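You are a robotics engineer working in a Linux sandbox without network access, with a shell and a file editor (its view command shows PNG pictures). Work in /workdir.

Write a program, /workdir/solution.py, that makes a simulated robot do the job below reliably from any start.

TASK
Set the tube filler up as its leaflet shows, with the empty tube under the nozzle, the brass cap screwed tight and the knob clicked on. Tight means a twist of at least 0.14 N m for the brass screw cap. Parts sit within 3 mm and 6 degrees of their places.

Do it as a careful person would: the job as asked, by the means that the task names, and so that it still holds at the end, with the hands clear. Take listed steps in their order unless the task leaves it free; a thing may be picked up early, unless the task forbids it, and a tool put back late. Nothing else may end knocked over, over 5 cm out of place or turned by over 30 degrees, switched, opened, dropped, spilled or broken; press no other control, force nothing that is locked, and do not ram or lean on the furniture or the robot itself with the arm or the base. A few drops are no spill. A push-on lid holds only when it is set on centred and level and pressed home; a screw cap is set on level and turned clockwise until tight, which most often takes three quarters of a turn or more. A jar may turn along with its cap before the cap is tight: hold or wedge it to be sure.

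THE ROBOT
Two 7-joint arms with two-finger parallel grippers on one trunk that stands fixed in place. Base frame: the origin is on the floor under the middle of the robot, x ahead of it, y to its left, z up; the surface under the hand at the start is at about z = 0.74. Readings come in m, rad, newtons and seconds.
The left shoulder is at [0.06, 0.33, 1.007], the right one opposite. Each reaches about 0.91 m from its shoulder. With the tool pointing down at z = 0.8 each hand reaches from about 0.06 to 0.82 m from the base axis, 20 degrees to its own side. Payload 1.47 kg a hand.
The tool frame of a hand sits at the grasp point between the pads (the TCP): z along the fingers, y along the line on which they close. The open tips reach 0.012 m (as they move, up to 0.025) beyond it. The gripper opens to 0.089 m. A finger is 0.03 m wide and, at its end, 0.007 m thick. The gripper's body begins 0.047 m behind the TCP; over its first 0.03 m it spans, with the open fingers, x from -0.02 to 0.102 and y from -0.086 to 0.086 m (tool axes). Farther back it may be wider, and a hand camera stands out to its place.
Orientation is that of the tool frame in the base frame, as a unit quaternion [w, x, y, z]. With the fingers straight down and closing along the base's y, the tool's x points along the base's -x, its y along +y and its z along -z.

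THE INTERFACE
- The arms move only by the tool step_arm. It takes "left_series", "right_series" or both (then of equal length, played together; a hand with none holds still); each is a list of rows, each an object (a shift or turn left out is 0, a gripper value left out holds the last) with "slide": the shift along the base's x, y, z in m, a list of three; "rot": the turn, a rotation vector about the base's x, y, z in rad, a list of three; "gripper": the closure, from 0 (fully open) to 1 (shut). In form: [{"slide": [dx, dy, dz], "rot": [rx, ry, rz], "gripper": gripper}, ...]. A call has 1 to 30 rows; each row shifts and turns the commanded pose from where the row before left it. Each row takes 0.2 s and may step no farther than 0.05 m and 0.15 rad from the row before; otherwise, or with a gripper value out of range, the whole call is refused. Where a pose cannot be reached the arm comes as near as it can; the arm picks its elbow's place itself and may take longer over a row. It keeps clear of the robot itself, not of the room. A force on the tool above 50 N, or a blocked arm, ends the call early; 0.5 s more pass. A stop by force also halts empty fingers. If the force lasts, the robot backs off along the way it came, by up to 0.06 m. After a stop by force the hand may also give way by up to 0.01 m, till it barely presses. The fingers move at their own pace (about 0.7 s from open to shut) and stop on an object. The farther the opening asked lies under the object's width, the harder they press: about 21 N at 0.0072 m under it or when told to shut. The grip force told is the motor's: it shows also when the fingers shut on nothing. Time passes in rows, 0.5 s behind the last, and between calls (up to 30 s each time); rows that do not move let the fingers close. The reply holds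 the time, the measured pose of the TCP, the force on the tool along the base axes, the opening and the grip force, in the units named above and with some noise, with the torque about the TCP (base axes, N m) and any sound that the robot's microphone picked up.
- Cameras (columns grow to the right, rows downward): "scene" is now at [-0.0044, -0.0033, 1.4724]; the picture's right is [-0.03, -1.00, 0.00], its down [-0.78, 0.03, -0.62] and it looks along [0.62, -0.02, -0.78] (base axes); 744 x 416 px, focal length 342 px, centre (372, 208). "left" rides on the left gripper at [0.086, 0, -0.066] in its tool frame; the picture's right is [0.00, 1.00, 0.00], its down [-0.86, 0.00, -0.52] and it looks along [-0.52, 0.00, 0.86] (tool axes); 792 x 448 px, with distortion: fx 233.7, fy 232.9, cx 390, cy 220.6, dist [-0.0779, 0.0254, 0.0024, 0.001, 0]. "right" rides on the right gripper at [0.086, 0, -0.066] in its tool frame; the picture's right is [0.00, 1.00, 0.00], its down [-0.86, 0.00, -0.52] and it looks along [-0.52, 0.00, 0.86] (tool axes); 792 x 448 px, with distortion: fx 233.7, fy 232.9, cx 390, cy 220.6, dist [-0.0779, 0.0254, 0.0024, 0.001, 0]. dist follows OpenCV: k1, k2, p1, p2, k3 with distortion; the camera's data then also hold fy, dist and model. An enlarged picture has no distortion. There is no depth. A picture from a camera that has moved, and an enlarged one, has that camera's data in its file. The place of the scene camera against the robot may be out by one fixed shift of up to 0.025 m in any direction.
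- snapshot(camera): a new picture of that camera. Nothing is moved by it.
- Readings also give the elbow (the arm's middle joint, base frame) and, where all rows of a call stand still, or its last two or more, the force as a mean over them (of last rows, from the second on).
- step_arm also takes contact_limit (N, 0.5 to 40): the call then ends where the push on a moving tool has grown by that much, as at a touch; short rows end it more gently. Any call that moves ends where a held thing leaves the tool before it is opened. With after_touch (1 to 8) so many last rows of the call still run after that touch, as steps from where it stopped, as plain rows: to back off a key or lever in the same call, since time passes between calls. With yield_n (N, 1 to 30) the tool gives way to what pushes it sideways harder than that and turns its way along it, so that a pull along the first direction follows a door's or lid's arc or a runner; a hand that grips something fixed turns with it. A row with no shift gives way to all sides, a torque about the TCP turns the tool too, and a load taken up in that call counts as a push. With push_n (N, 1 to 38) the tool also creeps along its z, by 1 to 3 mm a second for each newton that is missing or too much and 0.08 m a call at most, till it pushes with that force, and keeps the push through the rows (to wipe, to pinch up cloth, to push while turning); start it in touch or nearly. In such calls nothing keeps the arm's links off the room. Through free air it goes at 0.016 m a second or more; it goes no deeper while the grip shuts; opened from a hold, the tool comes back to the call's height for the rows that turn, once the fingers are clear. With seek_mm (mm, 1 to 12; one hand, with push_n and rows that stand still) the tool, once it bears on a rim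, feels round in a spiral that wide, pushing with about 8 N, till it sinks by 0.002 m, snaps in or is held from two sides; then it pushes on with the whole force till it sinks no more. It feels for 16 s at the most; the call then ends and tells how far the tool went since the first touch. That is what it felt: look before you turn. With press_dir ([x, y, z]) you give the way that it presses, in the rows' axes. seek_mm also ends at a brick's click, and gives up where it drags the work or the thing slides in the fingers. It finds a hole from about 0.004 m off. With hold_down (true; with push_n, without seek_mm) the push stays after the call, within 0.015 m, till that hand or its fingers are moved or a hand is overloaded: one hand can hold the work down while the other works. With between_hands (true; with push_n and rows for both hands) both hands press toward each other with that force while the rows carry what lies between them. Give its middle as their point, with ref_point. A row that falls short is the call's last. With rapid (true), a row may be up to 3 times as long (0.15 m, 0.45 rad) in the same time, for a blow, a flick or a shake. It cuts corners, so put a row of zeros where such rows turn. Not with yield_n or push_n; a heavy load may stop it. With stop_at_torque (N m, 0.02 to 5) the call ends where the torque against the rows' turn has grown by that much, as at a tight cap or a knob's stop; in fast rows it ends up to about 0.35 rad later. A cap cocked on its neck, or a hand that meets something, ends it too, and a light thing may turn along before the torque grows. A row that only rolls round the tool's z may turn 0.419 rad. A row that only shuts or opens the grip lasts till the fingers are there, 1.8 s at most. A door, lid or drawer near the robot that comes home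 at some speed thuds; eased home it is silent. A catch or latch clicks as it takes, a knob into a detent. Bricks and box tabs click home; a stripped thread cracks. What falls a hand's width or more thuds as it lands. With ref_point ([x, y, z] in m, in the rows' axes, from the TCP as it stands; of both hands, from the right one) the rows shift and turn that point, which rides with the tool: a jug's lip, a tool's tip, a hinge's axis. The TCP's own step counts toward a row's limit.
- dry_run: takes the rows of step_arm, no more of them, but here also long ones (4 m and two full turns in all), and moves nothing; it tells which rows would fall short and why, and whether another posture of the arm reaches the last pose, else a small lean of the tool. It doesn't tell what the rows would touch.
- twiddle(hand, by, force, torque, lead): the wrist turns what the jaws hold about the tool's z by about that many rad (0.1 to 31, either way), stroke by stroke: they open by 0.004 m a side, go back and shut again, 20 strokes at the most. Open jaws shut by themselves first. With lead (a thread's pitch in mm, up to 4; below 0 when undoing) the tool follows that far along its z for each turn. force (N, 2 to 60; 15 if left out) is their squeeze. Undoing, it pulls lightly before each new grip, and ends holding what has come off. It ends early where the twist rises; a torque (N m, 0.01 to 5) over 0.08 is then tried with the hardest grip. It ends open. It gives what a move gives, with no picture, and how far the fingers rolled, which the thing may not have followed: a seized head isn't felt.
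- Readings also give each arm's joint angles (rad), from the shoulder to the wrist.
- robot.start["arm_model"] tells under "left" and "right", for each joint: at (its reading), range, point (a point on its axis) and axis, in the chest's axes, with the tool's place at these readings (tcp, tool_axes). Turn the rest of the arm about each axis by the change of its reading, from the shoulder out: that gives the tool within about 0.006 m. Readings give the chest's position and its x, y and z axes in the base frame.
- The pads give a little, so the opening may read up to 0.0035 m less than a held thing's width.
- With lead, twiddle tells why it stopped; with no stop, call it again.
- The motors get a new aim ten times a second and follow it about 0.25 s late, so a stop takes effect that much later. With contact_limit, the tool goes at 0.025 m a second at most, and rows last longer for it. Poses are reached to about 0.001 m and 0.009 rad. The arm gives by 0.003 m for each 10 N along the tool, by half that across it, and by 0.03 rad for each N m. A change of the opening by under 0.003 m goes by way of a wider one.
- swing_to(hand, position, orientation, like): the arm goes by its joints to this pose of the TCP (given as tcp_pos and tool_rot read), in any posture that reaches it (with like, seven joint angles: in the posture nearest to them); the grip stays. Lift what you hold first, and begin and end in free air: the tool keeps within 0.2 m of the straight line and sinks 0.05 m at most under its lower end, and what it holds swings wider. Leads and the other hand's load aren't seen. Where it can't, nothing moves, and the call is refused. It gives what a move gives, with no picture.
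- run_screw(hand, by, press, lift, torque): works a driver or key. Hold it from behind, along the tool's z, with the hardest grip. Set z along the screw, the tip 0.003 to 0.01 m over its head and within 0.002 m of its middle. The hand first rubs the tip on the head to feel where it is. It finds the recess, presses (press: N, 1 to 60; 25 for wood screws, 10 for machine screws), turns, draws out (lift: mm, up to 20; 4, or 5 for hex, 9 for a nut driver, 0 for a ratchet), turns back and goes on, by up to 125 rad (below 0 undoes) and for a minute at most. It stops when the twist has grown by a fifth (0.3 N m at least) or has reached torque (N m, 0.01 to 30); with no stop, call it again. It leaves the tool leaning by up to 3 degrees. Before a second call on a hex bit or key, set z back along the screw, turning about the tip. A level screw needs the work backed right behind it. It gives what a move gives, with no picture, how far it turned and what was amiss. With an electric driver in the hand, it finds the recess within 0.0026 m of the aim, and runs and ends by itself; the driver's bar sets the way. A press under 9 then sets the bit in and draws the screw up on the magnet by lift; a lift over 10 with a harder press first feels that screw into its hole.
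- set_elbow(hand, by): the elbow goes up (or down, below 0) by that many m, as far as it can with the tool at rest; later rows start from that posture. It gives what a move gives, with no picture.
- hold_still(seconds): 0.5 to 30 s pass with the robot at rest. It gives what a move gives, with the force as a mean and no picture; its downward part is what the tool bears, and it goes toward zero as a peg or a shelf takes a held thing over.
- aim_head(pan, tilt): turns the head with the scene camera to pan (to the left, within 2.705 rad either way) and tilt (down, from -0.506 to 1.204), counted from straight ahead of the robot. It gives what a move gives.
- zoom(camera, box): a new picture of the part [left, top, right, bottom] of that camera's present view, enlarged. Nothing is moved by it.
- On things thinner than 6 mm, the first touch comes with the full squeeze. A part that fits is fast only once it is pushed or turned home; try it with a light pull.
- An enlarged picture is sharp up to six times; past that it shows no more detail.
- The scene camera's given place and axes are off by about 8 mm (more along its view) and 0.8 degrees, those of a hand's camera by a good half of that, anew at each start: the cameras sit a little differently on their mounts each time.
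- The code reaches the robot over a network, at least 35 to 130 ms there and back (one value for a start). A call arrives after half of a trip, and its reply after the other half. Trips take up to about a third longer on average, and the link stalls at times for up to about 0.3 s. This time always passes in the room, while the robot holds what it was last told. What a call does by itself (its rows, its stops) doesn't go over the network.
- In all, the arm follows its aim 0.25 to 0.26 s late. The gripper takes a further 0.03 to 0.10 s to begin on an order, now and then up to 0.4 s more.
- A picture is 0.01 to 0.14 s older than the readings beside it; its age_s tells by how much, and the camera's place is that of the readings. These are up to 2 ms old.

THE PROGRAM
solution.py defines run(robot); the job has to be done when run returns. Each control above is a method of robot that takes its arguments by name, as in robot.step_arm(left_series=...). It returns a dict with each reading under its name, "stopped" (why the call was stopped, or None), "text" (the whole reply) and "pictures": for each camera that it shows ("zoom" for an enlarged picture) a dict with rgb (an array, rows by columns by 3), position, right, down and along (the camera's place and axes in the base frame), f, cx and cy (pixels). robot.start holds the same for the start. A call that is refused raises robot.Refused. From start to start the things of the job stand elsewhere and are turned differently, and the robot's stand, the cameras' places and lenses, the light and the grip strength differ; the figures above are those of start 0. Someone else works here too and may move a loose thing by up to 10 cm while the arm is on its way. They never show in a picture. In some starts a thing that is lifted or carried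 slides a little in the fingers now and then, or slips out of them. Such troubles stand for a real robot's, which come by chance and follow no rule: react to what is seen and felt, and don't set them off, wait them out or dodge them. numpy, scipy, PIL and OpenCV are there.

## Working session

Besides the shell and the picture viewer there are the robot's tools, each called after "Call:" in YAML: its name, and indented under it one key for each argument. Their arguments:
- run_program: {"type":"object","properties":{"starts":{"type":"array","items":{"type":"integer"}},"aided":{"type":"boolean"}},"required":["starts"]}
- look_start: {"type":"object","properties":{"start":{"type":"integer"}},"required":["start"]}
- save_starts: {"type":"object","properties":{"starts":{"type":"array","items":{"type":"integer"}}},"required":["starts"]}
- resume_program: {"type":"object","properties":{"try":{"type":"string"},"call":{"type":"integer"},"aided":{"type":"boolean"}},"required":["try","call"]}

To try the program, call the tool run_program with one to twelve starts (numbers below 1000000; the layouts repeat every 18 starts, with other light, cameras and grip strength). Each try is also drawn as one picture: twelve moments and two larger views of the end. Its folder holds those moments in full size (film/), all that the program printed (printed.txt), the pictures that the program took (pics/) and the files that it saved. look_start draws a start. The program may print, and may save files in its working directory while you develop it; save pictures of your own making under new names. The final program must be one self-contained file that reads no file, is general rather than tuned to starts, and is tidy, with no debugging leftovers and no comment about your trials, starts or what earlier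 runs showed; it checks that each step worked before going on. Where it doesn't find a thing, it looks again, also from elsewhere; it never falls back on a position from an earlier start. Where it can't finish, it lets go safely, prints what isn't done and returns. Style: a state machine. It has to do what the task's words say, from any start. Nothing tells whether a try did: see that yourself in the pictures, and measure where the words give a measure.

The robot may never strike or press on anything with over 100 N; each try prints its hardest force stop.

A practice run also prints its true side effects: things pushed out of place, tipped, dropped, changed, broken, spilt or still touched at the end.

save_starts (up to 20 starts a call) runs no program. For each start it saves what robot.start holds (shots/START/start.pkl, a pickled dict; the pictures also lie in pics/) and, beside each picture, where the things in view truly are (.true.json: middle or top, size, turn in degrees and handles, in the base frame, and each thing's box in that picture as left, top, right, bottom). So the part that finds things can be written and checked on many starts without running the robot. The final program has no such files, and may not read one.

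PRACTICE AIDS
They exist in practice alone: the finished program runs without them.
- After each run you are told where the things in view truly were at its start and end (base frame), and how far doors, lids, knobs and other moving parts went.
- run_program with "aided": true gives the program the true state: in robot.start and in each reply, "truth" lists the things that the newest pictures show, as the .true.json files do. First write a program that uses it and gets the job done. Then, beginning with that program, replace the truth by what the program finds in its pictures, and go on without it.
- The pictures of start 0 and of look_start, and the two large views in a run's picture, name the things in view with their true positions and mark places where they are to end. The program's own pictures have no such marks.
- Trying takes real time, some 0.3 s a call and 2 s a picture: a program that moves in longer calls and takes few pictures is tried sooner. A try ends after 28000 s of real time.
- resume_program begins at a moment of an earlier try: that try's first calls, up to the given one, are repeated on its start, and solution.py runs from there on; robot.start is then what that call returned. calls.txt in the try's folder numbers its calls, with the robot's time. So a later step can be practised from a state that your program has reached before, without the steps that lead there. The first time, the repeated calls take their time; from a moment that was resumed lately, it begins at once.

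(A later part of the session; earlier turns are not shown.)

View /tmp/m.png

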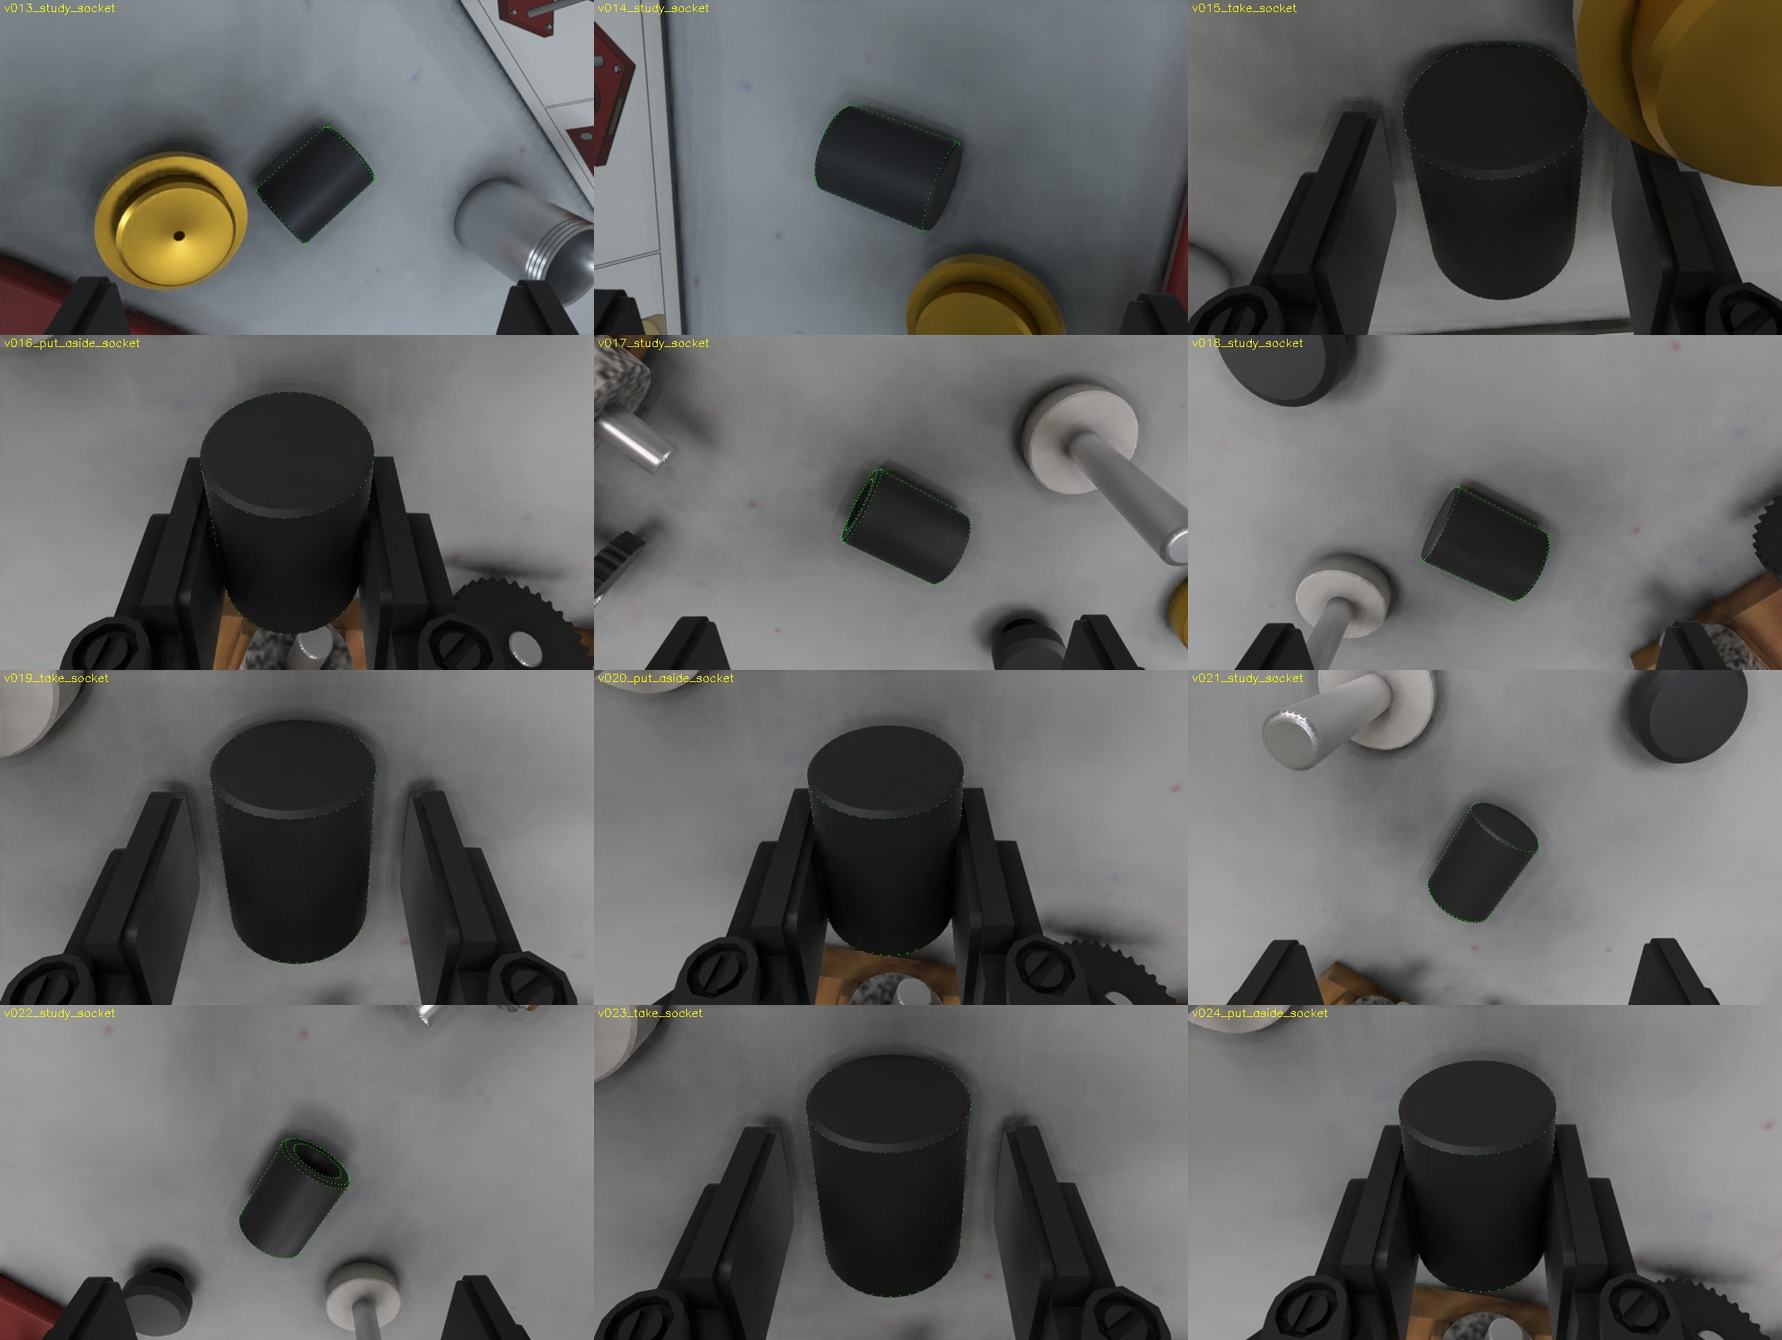

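```bash
cd /workdir && ls && ls dev src runs | head -120 && wc -l src/*.py && cp -r src dev/src_026
```

```text
build.sh
dev
mont.py
pics
runs
shots
solution.py
src
start0
dev:
base.py
cal0.npy
drops.py
e1.py
e10.py
e2.py
e3.py
e4.py
e5.py
e6.py
e7.py
e8.py
e9.py
mounts.pkl
plan_test.py
resume.txt
slot_test.py
src_014
src_016
src_019
src_024
src_old
stats.py
tools.py
trace.py
vis.py
way_test.py
way_test_lib.py

runs:
002_start0
003_start3
004_start0
005_start0
006_start0
007_start1
007_start10
007_start11
007_start13
007_start17
007_start2
007_start3
007_start4
007_start6
007_start8
008_start0
009_start0
010_start0
011_start0
012_start0
013_start0
013_start3
014_start1
014_start2
014_start4
014_start5
014_start6
014_start7
014_start8
014_start9
015_start12
015_start7
016_start10
016_start11
016_start13
016_start14
016_start15
016_start16
016_start17
016_start8
017_start13
018_start13
019_start13
019_start18
019_start19
019_start20
019_start21
019_start22
019_start23
019_start24
019_start25
019_start26
020_start27
020_start28
020_start29
020_start30
021_start27
022_start27
023_start28
024_start28
025_start31
025_start32
025_start33
025_start34
026_start35
026_start36
026_start37
026_start38
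026_start39
026_start40

src:
a_head.py
b_vision.py
c_motion.py
d_plan.py
e_job.py
   340 src/a_head.py
   314 src/b_vision.py
   250 src/c_motion.py
   437 src/d_plan.py
   782 src/e_job.py
  2123 total
```

```bash
cd /workdir && cat src/a_head.py src/b_vision.py
```

```text
"""Sets the tube filler up as its leaflet shows.

The order is: socket, tube, yoke, nozzle, barrel, piston, screw cap, knob. Things are found by
matching their outlines to the edges in the pictures, and the cameras are calibrated on the
filler's base. A state machine (Job) takes each part from finding it to checking it in its place.
A pose is a pair (position, rotation matrix) in the base frame; shapes are given in mm.
"""
from collections import Counter
from dataclasses import dataclass, field
from functools import lru_cache
from itertools import product

import cv2
import numpy as np
from scipy import ndimage
from scipy.spatial import cKDTree
from scipy.spatial.transform import Rotation

MM = 1e-3
UP = np.array([0.0, 0.0, 1.0])
TABLE_Z = 0.74
WORK_AREA = (0.22, 0.90), (-0.50, 0.56)
MAPPED_WIDTH = 0.62
SIDE = {"left": 1, "right": -1}
WRIST = 0.247
FULL_GAP = 0.089
HOVER = 16 * MM
SQUEEZE = 9 * MM
CAP_TORQUE = 0.22
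THREAD_PITCH_MM = 2.0


# ---------------------------------------------------------------- geometry

def turn(vector):
    return cv2.Rodrigues(np.asarray(vector, float))[0]


def spin(angle):
    return turn(UP * angle)


def rotvec(matrix):
    return Rotation.from_matrix(matrix).as_rotvec()


def unit(v):
    v = np.asarray(v, float)
    return v / (np.linalg.norm(v, axis=-1, keepdims=True) + 1e-12)


def length(v):
    return float(np.linalg.norm(v))


def ramp(x, zero, one):
    return np.clip((x - zero) / (one - zero), 0, 1)


def compose(a, b):
    return a[0] + a[1] @ b[0], a[1] @ b[1]


def invert(a):
    return -a[1].T @ a[0], a[1].T


def shifted(pose, by):
    return pose[0] + by, pose[1]


def between(a, b, t):
    return a[0] + (b[0] - a[0]) * t, a[1] @ turn(rotvec(a[1].T @ b[1]) * t)


def placed(points, pose):
    return points @ pose[1].T + pose[0]


def angle_between(a, b):
    return float(np.arccos(np.clip(a @ b, -1, 1)))


def tilt_of(pose):
    return angle_between(pose[1][:, 2], UP)


def yaw_of(matrix):
    return float(np.arctan2(matrix[1, 0], matrix[0, 0]))


def wrap(angle):
    return (angle + np.pi) % (2 * np.pi) - np.pi


DOWN = np.diag([-1.0, 1.0, -1.0])
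HAND_CAMERA = np.array([0.086, 0.0, -0.066]), turn([0, -0.5463, 0]) @ spin(np.pi / 2)


class Lathe:
    """A turned solid: its outline (r, z) from the foot up, and further circles on its faces.

    The outline's corners listed in faint show no usable edge."""

    def __init__(self, outline, marks=(), at=(0, 0), faint=()):
        self.r, self.z = np.array(outline, float).T * MM
        self.z = self.z + np.arange(len(self.z)) * 1e-9
        self.circles = np.array([c for i, c in enumerate(outline) if i not in faint] + list(marks)) * MM
        self.at = np.array([at[0], at[1], 0]) * MM
        self.low = self.at + (-self.r.max(), -self.r.max(), self.z[0])
        self.high = self.at + (self.r.max(), self.r.max(), self.z[-1])

    def inside(self, points, grow):
        p = points - self.at
        radii = [np.interp(p[..., 2] + s * grow, self.z, self.r, left=-1, right=-1) for s in (1, -1)]
        radius = np.minimum(*radii) if grow < 0 else np.maximum(*radii)
        return np.hypot(p[..., 0], p[..., 1]) < radius + grow

    def edges(self, eye, n):
        """Points and tangents of the circles, and of the contour as seen from eye."""
        eye = eye - self.at
        a = np.arange(n) * 2 * np.pi / n
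        ring = np.c_[np.cos(a), np.sin(a), 0 * a]
        points, tangents, valid = [], [], []
        for r, z in self.circles:
            every = 1 if r > 8 * MM else 2
            points.append(r * ring[::every] + UP * z)
            tangents.append(np.cross(UP, ring[::every]))
            valid.append(np.ones(len(points[-1]), bool))
        for r0, z0, r1, z1 in zip(self.r, self.z, self.r[1:], self.z[1:]):
            count = int(min(z1 - z0, 0.06) / 0.1 * n)
            c = (r0 + (r1 - r0) / (z1 - z0) * (eye[2] - z0)) / max(np.hypot(eye[0], eye[1]), 1e-6)
            for s in (1, -1) if count else ():
                b = np.arctan2(eye[1], eye[0]) + s * np.arccos(np.clip(c, -1, 1))
                p0, p1 = (np.array([r * np.cos(b), r * np.sin(b), z]) for r, z in ((r0, z0), (r1, z1)))
                points.append(p0 + (np.arange(count)[:, None] + 0.5) / count * (p1 - p0))
                tangents.append(np.tile(unit(p1 - p0), (count, 1)))
                valid.append(np.full(count, abs(c) < 1))
        return np.vstack(points) + self.at, np.vstack(tangents), np.concatenate(valid)

    def skin(self):
        """Points all over the surface, a few mm apart."""
        r, z = np.r_[0, self.r, 0], np.r_[self.z[0], self.z, self.z[-1]]
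        rings = []
        for i in range(len(r) - 1):
            for t in np.arange(0, 1, 4 * MM / max(np.hypot(r[i + 1] - r[i], z[i + 1] - z[i]), 4 * MM)):
                radius = r[i] + t * (r[i + 1] - r[i])
                a = np.linspace(0, 2 * np.pi, int(radius * 1800) + 1, endpoint=False)
                rings.append(np.c_[radius * np.cos(a), radius * np.sin(a), 0 * a + z[i] + t * (z[i + 1] - z[i])])
        return np.vstack(rings) + self.at


class Block:
    """A box between two corners, with circles (x, y, r) on its top."""

    def __init__(self, low, high, marks=(), foot_shows=True):
        self.low, self.high = np.minimum(low, high) * MM, np.maximum(low, high) * MM
        self.marks = np.array(marks, float).reshape(-1, 3) * MM
        self.levels = (self.high[2], self.low[2]) if foot_shows else (self.high[2],)
        self.corners = np.array(list(product(*zip(self.low, self.high))))

    def inside(self, points, grow):
        return np.all((points > self.low - grow) & (points < self.high + grow), axis=-1)

    def distance(self, points):
        d = np.maximum(self.low - points, points - self.high)
        return np.linalg.norm(np.maximum(d, 0), axis=-1) + np.minimum(d.max(axis=-1), 0)

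    def edges(self, eye, n):
        points, tangents = [], []
        t = np.linspace(0.06, 0.94, n // 2)
        for z in self.levels:
            for i in (0, 1):
                for side in (self.low, self.high):
                    p = np.full((len(t), 3), z)
                    p[:, i] = self.low[i] + t * (self.high[i] - self.low[i])
                    p[:, 1 - i] = side[1 - i]
                    points.append(p)
                    tangents.append(np.tile(np.eye(3)[i], (len(t), 1)))
        a = np.arange(n // 2) * 4 * np.pi / n
        for x, y, r in self.marks:
            points.append(np.c_[x + r * np.cos(a), y + r * np.sin(a), self.high[2] + 0 * a])
            tangents.append(np.c_[-np.sin(a), np.cos(a), 0 * a])
        points = np.vstack(points)
        return points, np.vstack(tangents), np.ones(len(points), bool)

    def skin(self):
        axes = [np.linspace(a, b, int((b - a) / (4 * MM)) + 2) for a, b in zip(self.low, self.high)]
        points = np.stack(np.meshgrid(*axes), -1).reshape(-1, 3)
        return points[~self.inside(points, -1e-6)]


def edges(solids, pose, eye, n):
    p, R = pose
    points, tangents, valid = (np.concatenate(x) for x in zip(*(s.edges((eye - p) @ R, n) for s in solids)))
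    return points @ R.T + p, tangents @ R.T, valid


SIGHT_STEPS = np.r_[np.arange(0.5, 8, 0.5), np.arange(8, 260, 3.0)] * MM


def hidden(points, eye, solids, pose, grow):
    """Which points lie behind these solids, as seen from eye."""
    p, R = pose
    points, eye = (points - p) @ R, (eye - p) @ R
    toward, far = unit(eye - points), np.linalg.norm(eye - points, axis=1, keepdims=True)
    out = np.zeros(len(points), bool)
    for solid in solids:
        aside = np.linalg.norm(np.cross((solid.low + solid.high) / 2 - points, toward), axis=1)
        near = ~out & (aside < length(solid.high - solid.low) / 2 + MM)
        rays = points[near, None] + toward[near, None] * np.minimum(SIGHT_STEPS, far[near] - 0.005)[..., None]
        out[near] = solid.inside(rays, grow).any(axis=1)
    return out


def finger_reach(gap):
    """How far the finger tips lie beyond the TCP at this opening."""
    return float(np.interp(gap / MM, [10, 32, 46, 56, 70, 89], [25.1, 24.7, 23.4, 22.0, 18.8, 12.0])) * MM


@lru_cache(maxsize=64)
def fingers(gap):
    """The two fingers with their links, in the tool frame."""
    y, tip = gap / 2 / MM, finger_reach(gap) / MM
    return [Block((-x, s * y0, tip - z0), (x, s * y1, tip - z1)) for s in (1, -1) for x, y0, y1, z0, z1 in (
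        (15, y, y + 7, 7, 0), (15, y, y + 13, 42, 7), (10, y, y + 22, 56, 40), (8, y, y + 43, 92, 52))]


HAND_BODY = [Block((-22, -50, -100), (22, 50, -47)), Block((-36, -50, -160), (36, 50, -100)),
             Block((-42, -42, -300), (42, 42, -160)), Block((-56, -18, -135), (-22, 18, -82))]
CAMERA_BODY = [Block((22, -16, -108), (118, 16, -58)), Block((25, -8, -140), (90, 8, -85))]


# ---------------------------------------------------------------- the kit

@dataclass(eq=False)
class Thing:
    """A shape, with z up from its foot. For the parts to be fitted, in mm and degrees:

    width: across the grip; grips: heights of the points that the fingers may pinch, the best first;
    bites: how far the finger tips may reach past that point;
    entry, seat: height of the foot above the base's foot where it can first touch, and when home;
    ledge: the least height above its seat at which it can hang on an edge;
    rests: the tilts at which it lies steadily on the bench;
    coloured: the heights between which it shows its colour."""
    name: str
    colour: str
    solids: list
    width: float = 0
    grips: tuple = ()
    bites: tuple = ()
    entry: float = 0
    seat: float = 0
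    ledge: float = 0
    rests: tuple = (0,)
    coloured: tuple = (0, np.inf)
    skin: np.ndarray = field(init=False)
    core: np.ndarray = field(init=False)

    def __post_init__(self):
        for size in ("width", "grips", "bites", "entry", "seat", "ledge", "coloured"):
            setattr(self, size, np.multiply(getattr(self, size), MM))
        self.rests = np.radians(self.rests)
        self.skin = np.vstack([s.skin() for s in self.solids])
        self.box = Block(self.skin.min(0) / MM, self.skin.max(0) / MM)
        self.height = float(self.skin[:, 2].max())
        self.radius = float(np.linalg.norm(self.skin[:, :2], axis=1).max())
        self.round = isinstance(self.solids[0], Lathe)
        points = np.random.default_rng(0).uniform(self.skin.min(0), self.skin.max(0), (4000, 3))
        points = points[(points[:, 2] > self.coloured[0]) & (points[:, 2] < self.coloured[1])]
        self.core = points[self.solids[0].inside(points, -1.5 * MM)][:24]

    def middle(self, pose):
        return placed(UP * self.height / 2, pose)

    def lowest(self, pose):
        return float(placed(self.skin, pose)[:, 2].min())

    def holds(self, points, pose, grow):
        """Which of the points lie inside the thing."""
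        points = placed(points, invert(pose))
        return np.any([solid.inside(points, grow) for solid in self.solids], axis=0)

    def distance(self, points, pose):
        """How far the nearest of the points is from the box or cylinder round the thing, if within 3 cm."""
        points = placed(points, invert(pose))
        points = points[self.box.inside(points, 0.03)]
        if self.round:
            points = np.c_[np.hypot(points[:, 0], points[:, 1]), 0 * points[:, 1], points[:, 2]]
        return self.box.distance(points).min(initial=0.03)

    def upended(self, pose):
        return compose(pose, (UP * self.height, turn([np.pi, 0, 0])))

    def resting(self, R, level):
        """The pose with this rotation that rests on a level, with the middle over x = y = 0."""
        return UP * (level - (self.skin @ R[2]).min()) - R[:, 2] * (1, 1, 0) * self.height / 2, R

    def stances(self, level, tilts):
        """The resting poses at these tilts, turned every way that makes a difference."""
        turns = [(tilt, yaw) for tilt in tilts for yaw in (
            np.arange(0, 2 * np.pi if self is RACK else np.pi, 0.1) if not self.round
            else np.arange(0, 2 * np.pi, np.pi / 12) if np.sin(tilt) > 0.1 else [0])]
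        return [self.resting(spin(yaw) @ turn([0, tilt, 0]), level) for tilt, yaw in turns]


POSTS = [Lathe([(7, 12), (7, 108), (4, 108), (4, 119), (3, 120)], at=(0, y), faint=(0, 2, 3)) for y in (55, -55)]
BASE = Thing("base", "red", [Block((-49.8, -79.8, 0), (49.8, 79.8, 11.7), foot_shows=False),
                             Lathe([(21.7, 12), (21.7, 20)], [(16.7, 20)], faint=(0,)), *POSTS])
BOLT_HEADS = np.vstack([Lathe([(6, 12), (6, 15)], at=at).skin() for at in product((38, -38), (68, -68))])
RACK = Thing("rack", "wood", [Block((-21.8, -57.8, 0), (21.8, 57.8, 33.6), [(0, -28, 12.8), (0, 32, 11)])])
BATTENS = Thing("battens", "wood", [Block((-28, 32, 0), (28, 40, 12)), Block((-28, -40, 0), (28, -32, 12)),
                                    Block((-5, -32, 0), (5, 32, 4))])
SOCKET = Thing("tube socket", "black", [Lathe([(15, 0), (16, 1), (16, 40.8), (15, 42)], [(11.1, 42)], faint=(0,))],
               width=32, grips=(29, 12), bites=(11, 6, 2), entry=20, seat=14, ledge=5.6, rests=(0, 90, 180))
TUBE = Thing("empty tube", "pale", [Lathe(
    [(7.2, 0), (7.2, 11), (6, 12), (10, 15.7), (10, 82)], [(10, 32.7), (10, 58.1), (10, 68.8)], faint=(1, 2))],
    width=20, grips=(62, 74, 45, 27), bites=(13, 5, 0), entry=56, seat=19, ledge=20, rests=(90,), coloured=(17, 57))
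YOKE = Thing("yoke", "red", [Block((-24, -68, 0), (24, 68, 8), [(0, 55, 4.5), (0, -55, 4.5), (0, 0, 12.5)])],
             width=48, grips=(4,), bites=(10, 2.4), entry=120, seat=108, ledge=6)
NOZZLE = Thing("brass nozzle", "brass", [Lathe(
    [(3, 0), (4.5, 14), (12, 18.5), (12, 26), (26, 26), (26, 32), (19.65, 32), (19.65, 39.3), (18.3, 40.6)],
    faint=(1, 3))], width=52, grips=(29,), bites=(10, 5, 2), entry=116, seat=90, ledge=7, rests=(48.5, 90, 180))
BARREL = Thing("steel barrel", "pale", [Lathe([(23, 0), (23, 62)], [(20.4, 62), (20.4, 0)])],
               width=46, grips=(36, 50, 14), bites=(12, 5), entry=131, seat=122, ledge=7, rests=(0, 90, 180))
PISTON = Thing("piston", "pale", [Lathe(
    [(18.6, 0), (19.6, 1), (19.6, 13), (18.6, 14), (6, 14), (6, 81), (4.8, 82)], faint=(0, 3))],
    width=12, grips=(70, 45), bites=(13, 5, 0), entry=184, seat=130.7, ledge=30, rests=(0, 101.3))
CAP = Thing("brass screw cap", "brass", [Lathe(
    [(27.8, 0), (27.8, 13.8), (26.9, 14.9)], [(6.4, 14.9), (23.5, 0)], faint=(1,))],
    width=56, grips=(7.5,), bites=(5, 2), entry=213, seat=178.7, ledge=5.3, rests=(0, 90, 180))
KNOB = Thing("palm knob", "black", [Lathe(
    [(11, 0), (11, 7.2), (18, 12), (18, 20.9), (15, 24)], [(6.2, 0)], faint=(1,))],
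    width=36, grips=(16.5,), bites=(11, 4.5), entry=213, seat=201, ledge=5, rests=(0, 59.7, 90, 180))
PARTS = [SOCKET, TUBE, YOKE, NOZZLE, BARREL, PISTON, CAP, KNOB]
TUBE_IN_RACK = np.array([0, 32, 4]) * MM, np.eye(3)
YOKE_STAND = 12 * MM
CAP_TIGHT = 174.6 * MM
BORE_RADIUS = 11.1 * MM
THREAD_RIDGES = 52 * MM, 60.5 * MM, 2.5 * MM

# ---------------------------------------------------------------- seeing

def disc(size):
< truncated lines 345-379 >
...are out of the picture, or behind the hand or these (solids, pose)."""
        out = ~self.shows(self.project(points))
        for solids, pose in self.blockers + list(blockers):
            if not out.all():
                out[~out] = hidden(points[~out], self.eye, solids, pose, 0.7 * MM)
        return out

    def normals(self, points, tangents):
        uv = self.project(points)
        t = unit(self.project(points + tangents * 1e-4) - uv)
        return uv, np.stack([-t[..., 1], t[..., 0]], -1)

    @staticmethod
    def sample(image, uv):
        uv = uv.astype(np.float32)
        return cv2.remap(image, uv[..., 0], uv[..., 1], cv2.INTER_LINEAR)

    def gradient(self):
        if "gradient" not in self.cache:
            image = cv2.GaussianBlur(np.log(self.rgb.astype(np.float32) + 40), (0, 0), 1.0)
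            self.cache["gradient"] = [cv2.Sobel(image, cv2.CV_32F, d, 1 - d, ksize=1, scale=1.25) for d in (1, 0)]
        return self.cache["gradient"]

    def grain(self, blur):
        """For each pixel, the direction of the edge nearby as (cos, sin) of twice its angle."""
        if blur not in self.cache:
            gx, gy = self.gradient()
            xx, yy, xy = ((a * b).mean(-1) for a, b in ((gx, gx), (gy, gy), (gx, gy)))
            floor = 0.03 ** 2 + 4 * float(np.percentile(xx + yy, 30))
            tensor = np.dstack([xx - yy, 2 * xy]) / (xx + yy + floor)[..., None]
            self.cache[blur] = cv2.GaussianBlur(tensor.astype(np.float32), (0, 0), blur)
        return self.cache[blur]

    def colour(self, name):
        """For each pixel, how well it fits the named colour (0 to 1)."""
        if name not in self.cache:
            r, g, b = np.moveaxis(cv2.GaussianBlur(self.rgb.astype(np.float32) + 6, (0, 0), 1.0), -1, 0)
            light = (r + g + b) / np.percentile(r + g + b, 80)
            warm, ruddy, green = np.log(r / b), np.log(r * b / g ** 2), np.log(g ** 2 / (r * b))
            grey = ramp(warm, 0.45, 0.25) * ramp(warm, -0.7, -0.5) * ramp(green, 0.35, 0.2)
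            maps = {"red": ramp(warm, 0.2, 0.4) * ramp(ruddy, 0.2, 0.4),
                    "brass": ramp(warm, 0.5, 0.8) * ramp(green, 0.1, 0.3),
                    "wood": ramp(warm, 0.2, 0.35) * ramp(ruddy, 0.3, 0.15) * ramp(green, 0.5, 0.3),
                    "black": ramp(light, 0.72, 0.55) * grey,
                    "pale": ramp(light, 0.25, 0.4) * np.maximum(grey, 0.6 * ramp(warm, -0.5, -0.3)),
                    "bench": np.maximum(ramp(light, 0.45, 0.55) * grey, ramp(green, 0.2, 0.3) * ramp(warm, 0.1, 0))}
            self.cache.update({k: v.astype(np.float32) for k, v in maps.items()})
        return self.cache[name]

    def near_edges(self, pixels):
        """For each pixel, whether there is an edge within so many pixels."""
        if "calm" not in self.cache:
            calm = np.linalg.norm(self.grain(1.0), axis=-1) < 0.25
            self.cache["calm"] = cv2.distanceTransform(calm.astype(np.uint8), cv2.DIST_L2, 3)
        return (self.cache["calm"] < pixels).astype(np.float32)

    def changed_since(self, earlier):
        """For each pixel, whether it looks different in an earlier picture of the same framing."""
        if "changed" not in self.cache:
            now, then = (cv2.GaussianBlur(np.log(v.rgb.astype(np.float32) + 40), (0, 0), 1.5) for v in (self, earlier))
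            differs = np.abs(now - then - np.median(now - then, axis=(0, 1))).max(-1) > 0.08
            self.cache["changed"] = cv2.dilate(differs.astype(np.uint8), disc(7))
        return self.cache["changed"]

    def covered_by(self, things):
        """For each pixel, whether it lies on or next to one of these (thing, pose)."""
        mask = np.zeros(self.rgb.shape[:2], np.uint8)
        for thing, pose in things:
            cv2.fillConvexPoly(mask, cv2.convexHull(self.project(placed(thing.skin, pose)).astype(np.int32)), 1)
        return cv2.dilate(mask, disc(15))

    def nearest_edges(self, uv, normal, reach):
        """For each point, the edge across its normal that lies near and is clear; and its weight."""
        s = np.arange(-np.ceil(reach) - 1, np.ceil(reach) + 1.1, 0.5)
        gx, gy = (self.sample(g, uv[:, None] + normal[:, None] * s[:, None]) for g in self.gradient())
        g = np.sqrt(((gx * normal[:, :1, None] + gy * normal[:, 1:, None]) ** 2).mean(-1))
        peak = (g[:, 1:-1] >= g[:, :-2]) & (g[:, 1:-1] > g[:, 2:])
        k = (peak * np.minimum(g[:, 1:-1], 0.25) * np.exp(-1.5 * (s[1:-1] / reach) ** 2)).argmax(1) + 1
        i = np.arange(len(k))
        a, b, c = g[i, k - 1], g[i, k], g[i, k + 1]
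        offset = s[k] + 0.25 * np.clip((a - c) / np.minimum(a - 2 * b + c, -1e-9), -1, 1)
        return uv + normal * offset[:, None], ramp(b, 0.02, 0.12) * peak[i, k - 1]


def outline(view, thing, pose, n, blockers=()):
    """The thing's edge points and tangents, and which of them the view shows."""
    points, tangents, seen = edges(thing.solids, pose, view.eye, n)
    seen &= ~hidden(points, view.eye, thing.solids, pose, -0.15 * MM)
    seen[seen] = ~view.blocked(points[seen], blockers)
    return points, tangents, seen


def fit(scene, x, spread, reaches):
    """Adjusts x until the outlines lie on the pictures' edges.

    scene(x) lists (view, thing, pose, blockers); spread is how far each x may be off;
    reaches are the search widths in pixels, one for each round."""
    x, spread = np.array(x, float), np.array(spread, float)
    first = x.copy()
    for reach in reaches:
        matches = []
        for view, thing, pose, blockers in scene(x):
            points, tangents, seen = outline(view, thing, pose, 48, blockers)
            uv, normal = view.normals(points[seen], tangents[seen])
            matches.append((seen, normal, *(view.nearest_edges(uv, normal, reach) if len(uv) else (uv, uv[:, 0]))))

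        def misses(y):
            return np.concatenate([
                ((view.project(edges(thing.solids, pose, view.eye, 48)[0][seen]) - target) * normal).sum(1)
                for (view, thing, pose, _), (seen, normal, target, _) in zip(scene(y), matches)])

        miss = misses(x)
        slope = np.stack([(misses(x + 1e-3 * spread * e) - miss) / 1e-3 for e in np.eye(len(x))], 1)
        clear = np.concatenate([m[3] for m in matches])
        step = np.zeros(len(x))
        for _ in range(6):
            w = 0.2 * clear / (1 + ((miss + slope @ step) / (0.45 * reach)) ** 2) ** 2
            step = -np.linalg.solve(slope.T @ (slope * w[:, None]) + np.eye(len(x)),
                                    slope.T @ (w * miss) + (x - first) / spread)
        x = x + step * spread
    return x


def agreement(view, points, tangents, shifts, blur):
    """For each shift and each edge point, how well (-1 to 1) the picture shows that edge."""
    normal = view.normals(points, tangents)[1]
    wanted = np.c_[normal[:, 0] ** 2 - normal[:, 1] ** 2, 2 * normal[:, 0] * normal[:, 1]]
    return (view.sample(view.grain(blur), view.project(points + shifts[:, None])) * wanted).sum(-1)


def scores(view, thing, pose, shifts, grid, blockers=()):
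    """How well (0 to 1) the picture fits the thing at pose, shifted by each of shifts (grid apart)."""
    points, tangents, facing = edges(thing.solids, pose, view.eye, 32)
    facing &= ~hidden(points, view.eye, thing.solids, pose, -0.15 * MM)
    seen = np.flatnonzero(facing)[~view.blocked(points[facing], blockers)]
    core = placed(thing.core, pose)
    core = core[~view.blocked(core, blockers)]
    if len(seen) < 12 or len(core) < 1:
        return np.zeros(len(shifts))
    blur = float(np.clip(round(0.7 * grid / view.pixel_size(pose[0])) / 2, 0.5, 8))
    edge = agreement(view, points[seen], tangents[seen], shifts, blur).mean(1)
    tint = view.sample(view.colour(thing.colour), view.project(core + shifts[:, None])).mean(1)
    if length(thing.middle(pose) - view.eye) < 0.145:
        tint = np.maximum(tint, 0.7)  # a thing this near upsets the camera's exposure
    return edge * tint * ramp(len(seen) / facing.sum(), 0.05, 0.45)


def score(view, thing, pose, blockers=()):
    return float(scores(view, thing, pose, np.zeros((1, 3)), 0, blockers)[0])


def evidence(view, thing, pose, blockers=()):
    """The edges that are there less those that are not: tells apart poses of the same silhouette."""
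    points, tangents, seen = outline(view, thing, pose, 48, blockers)
    if not seen.any():
        return 0.0
    return float((agreement(view, points[seen], tangents[seen], np.zeros((1, 3)), 0.5) - 0.3).sum())


def thread_shows(view, pose, blockers=()):
    """How strongly the ridges of the barrel's thread show at its top end."""
    low, high, pitch = THREAD_RIDGES
    z = np.linspace(low, high, 60)
    eye = placed(view.eye, invert(pose))
    a = np.arctan2(eye[1], eye[0]) + np.linspace(-0.7, 0.7, 15)
    points = placed(BARREL.radius * np.c_[np.cos(a), np.sin(a), 0 * a][:, None] + UP * z[:, None], pose)
    points = points[~view.blocked(points[:, 30], blockers)]
    if np.hypot(eye[0], eye[1]) < 2 * BARREL.radius or len(points) < 3:
        return 0.0
    shade = view.sample(np.log(view.rgb.mean(-1, dtype=np.float32) + 40), view.project(points)).mean(0)
    ripple = (shade - np.polyval(np.polyfit(z, shade, 2), z)) * np.hanning(len(z))
    return float(abs(np.mean(ripple * np.exp(2j * np.pi * z / pitch))))


def bore_shows(view, pose, blockers=()):
    """How clearly the socket's top face shows the bore (above 0) or none (below 0); 0 where it is out of sight."""
    a = np.arange(0, 2 * np.pi, np.pi / 18)
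    radii = BORE_RADIUS + np.array([-4, -3, -2, -1, 1, 1.7, 2.4]) * MM
    points = placed(np.c_[np.cos(a), np.sin(a), 0 * a][:, None] * radii[:, None] + UP * SOCKET.height, pose)
    points = points[~view.blocked(points[:, 0], blockers) & ~view.blocked(points[:, -1], blockers)]
    if len(points) < 14 or unit(view.eye - points.mean((0, 1))) @ pose[1][:, 2] < 0.15:
        return 0.0
    shade = view.sample(cv2.GaussianBlur(np.log(view.rgb.mean(-1, dtype=np.float32) + 20), (0, 0), 1.0),
                        view.project(points))
    return float(np.log(np.abs(shade[:, :4] - shade[:, 4:].mean(1, keepdims=True)).mean() / 0.085 + 0.05))


def right_way_round(view, part, pose, blockers=()):
    """For a part whose ends have the same outline: above 0 if the picture shows it this way round, below 0 if
    the other way round; 1 is a clear sign."""
    sign, scale = {SOCKET: (bore_shows, 1), BARREL: (thread_shows, 0.004),
                   CAP: (lambda v, p, b: evidence(v, CAP, p, b), 10)}.get(part, (lambda *_: 0, 1))
    return float(np.clip((sign(view, pose, blockers) - sign(view, part.upended(pose), blockers)) / scale, -2, 2))


def lattice(x_range, y_range, grid):
    x, y = np.meshgrid(*(np.arange(a, b + 1e-9, grid) for a, b in (x_range, y_range)))
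    return np.c_[x.ravel(), y.ravel(), np.zeros(x.size)]


def around(point, by):
    return (point[0] - by, point[0] + by), (point[1] - by, point[1] + by)


def settle(views, thing, pose, spread, span, blockers=(), axes=np.eye(3)):
    """The pose nearby that fits the views best. spread: for the shifts along and the turns about the axes."""
    free = np.flatnonzero(spread)
    pivot = thing.middle(pose)

    def moved(x):
        d = np.zeros(6)
        d[free] = x
        R = turn(axes @ d[3:])
        return pivot + axes @ d[:3] + R @ (pose[0] - pivot), R @ pose[1]

    wide = max(span / views[0].pixel_size(pivot), 3)
    reaches = np.r_[np.geomspace(wide, 2, 3 + int(np.log2(wide))), 1.5]
    return moved(fit(lambda x: [(view, thing, moved(x), blockers) for view in views], np.zeros(len(free)),
                     np.array(spread)[free], reaches))


def search(view, thing, stances, area, keep=3, grid=3 * MM, blockers=()):
    """The best (score, pose) for the thing anywhere in area; stances are poses at x = y = 0."""
    cells = lattice(*area, grid)
    middles = cells + thing.middle(stances[0])
    busy = view.near_edges(1.2 * thing.radius / view.pixel_size(middles.mean(0)))
    cells = cells[np.concatenate([view.sample(busy, view.project(some[:, None]))[:, 0] > 0.5
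                                  for some in np.array_split(middles, len(cells) // 30000 + 1)])]
    if not len(cells):
        return []
    tile = 0.15 * length(view.eye - middles.mean(0))
    hits = []
    for stance in stances:
        core = placed(thing.core[:6], stance)
        tint = np.concatenate([view.sample(view.colour(thing.colour), view.project(core + some[:, None])).mean(1)
                               for some in np.array_split(cells, len(cells) // 30000 + 1)])
        likely = cells[tint > 0.35]
        tiles = np.floor((likely[:, :2] - cells[:, :2].min(0)) / tile) @ (1, 1000)
        for t in np.unique(tiles):
            group = likely[tiles == t]
            middle = group.mean(0)
            s = scores(view, thing, shifted(stance, middle), group - middle, grid)
            for _ in range(2):
                best = group[s.argmax()]
                hits.append((s.max(), shifted(stance, best)))
                s[np.linalg.norm(group - best, axis=1) < 0.02] = -1
    found, tried = [], []
    for rough, pose in sorted(hits, key=lambda h: -h[0]):
        if len(tried) >= 2 * keep + 2 or rough < 0.08:
            break
        if all(length(pose[0] - p) > 0.008 or length(pose[1][:, 2] - R[:, 2]) > 0.4 for p, R in tried):
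            tried.append(pose)
            fine = lattice(*around((0, 0), grid), grid / 4)
            pose = shifted(pose, fine[scores(view, thing, pose, fine, grid / 4, blockers).argmax()])
            turns = not thing.round or abs(pose[1][2, 2]) < 0.99
            pose = settle([view], thing, pose, [2 * MM, 2 * MM, 0, 0, 0, 0.1 * turns], (1 + 2 * turns) * MM, blockers)
            found.append((score(view, thing, pose, blockers), pose))
    return sorted(found, key=lambda h: -h[0])[:keep]


def clutter(view, where, least=0):
    """Points on whatever stands on the bench besides the known things, taken to be low at its rim.

    What covers fewer pixels than least is left out."""
    unknown = 1 - view.covered_by(where.items())
    taken = (np.linalg.norm(view.grain(0.5), axis=-1) > 0.45) | (view.colour("bench") < 0.1)
    taken = cv2.morphologyEx(taken.astype(np.uint8) * unknown, cv2.MORPH_CLOSE, disc(23)) * unknown
    _, blob, stats, _ = cv2.connectedComponentsWithStats(cv2.morphologyEx(taken, cv2.MORPH_OPEN, disc(15)))
    taken = (blob > 0) & (stats[blob, cv2.CC_STAT_AREA] > least)
    step = 0.012
    points = np.stack(np.mgrid[0.3:1.1:step, -MAPPED_WIDTH:MAPPED_WIDTH:step, TABLE_Z:TABLE_Z + 0.26:step], -1)
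    uv = np.clip(np.round(view.project(points)).astype(int), 0, np.array(taken.shape[::-1]) - 1)
    solid = np.logical_and.accumulate(taken[uv[..., 1], uv[..., 0]], axis=2)
    inward = ndimage.distance_transform_edt(solid[..., 0]) * step
    solid &= solid[..., 2:3] & (points[..., 2] - TABLE_Z < 0.05 + 1.6 * inward[..., None])
    return points[solid & ~ndimage.binary_erosion(solid, border_value=1)]
```

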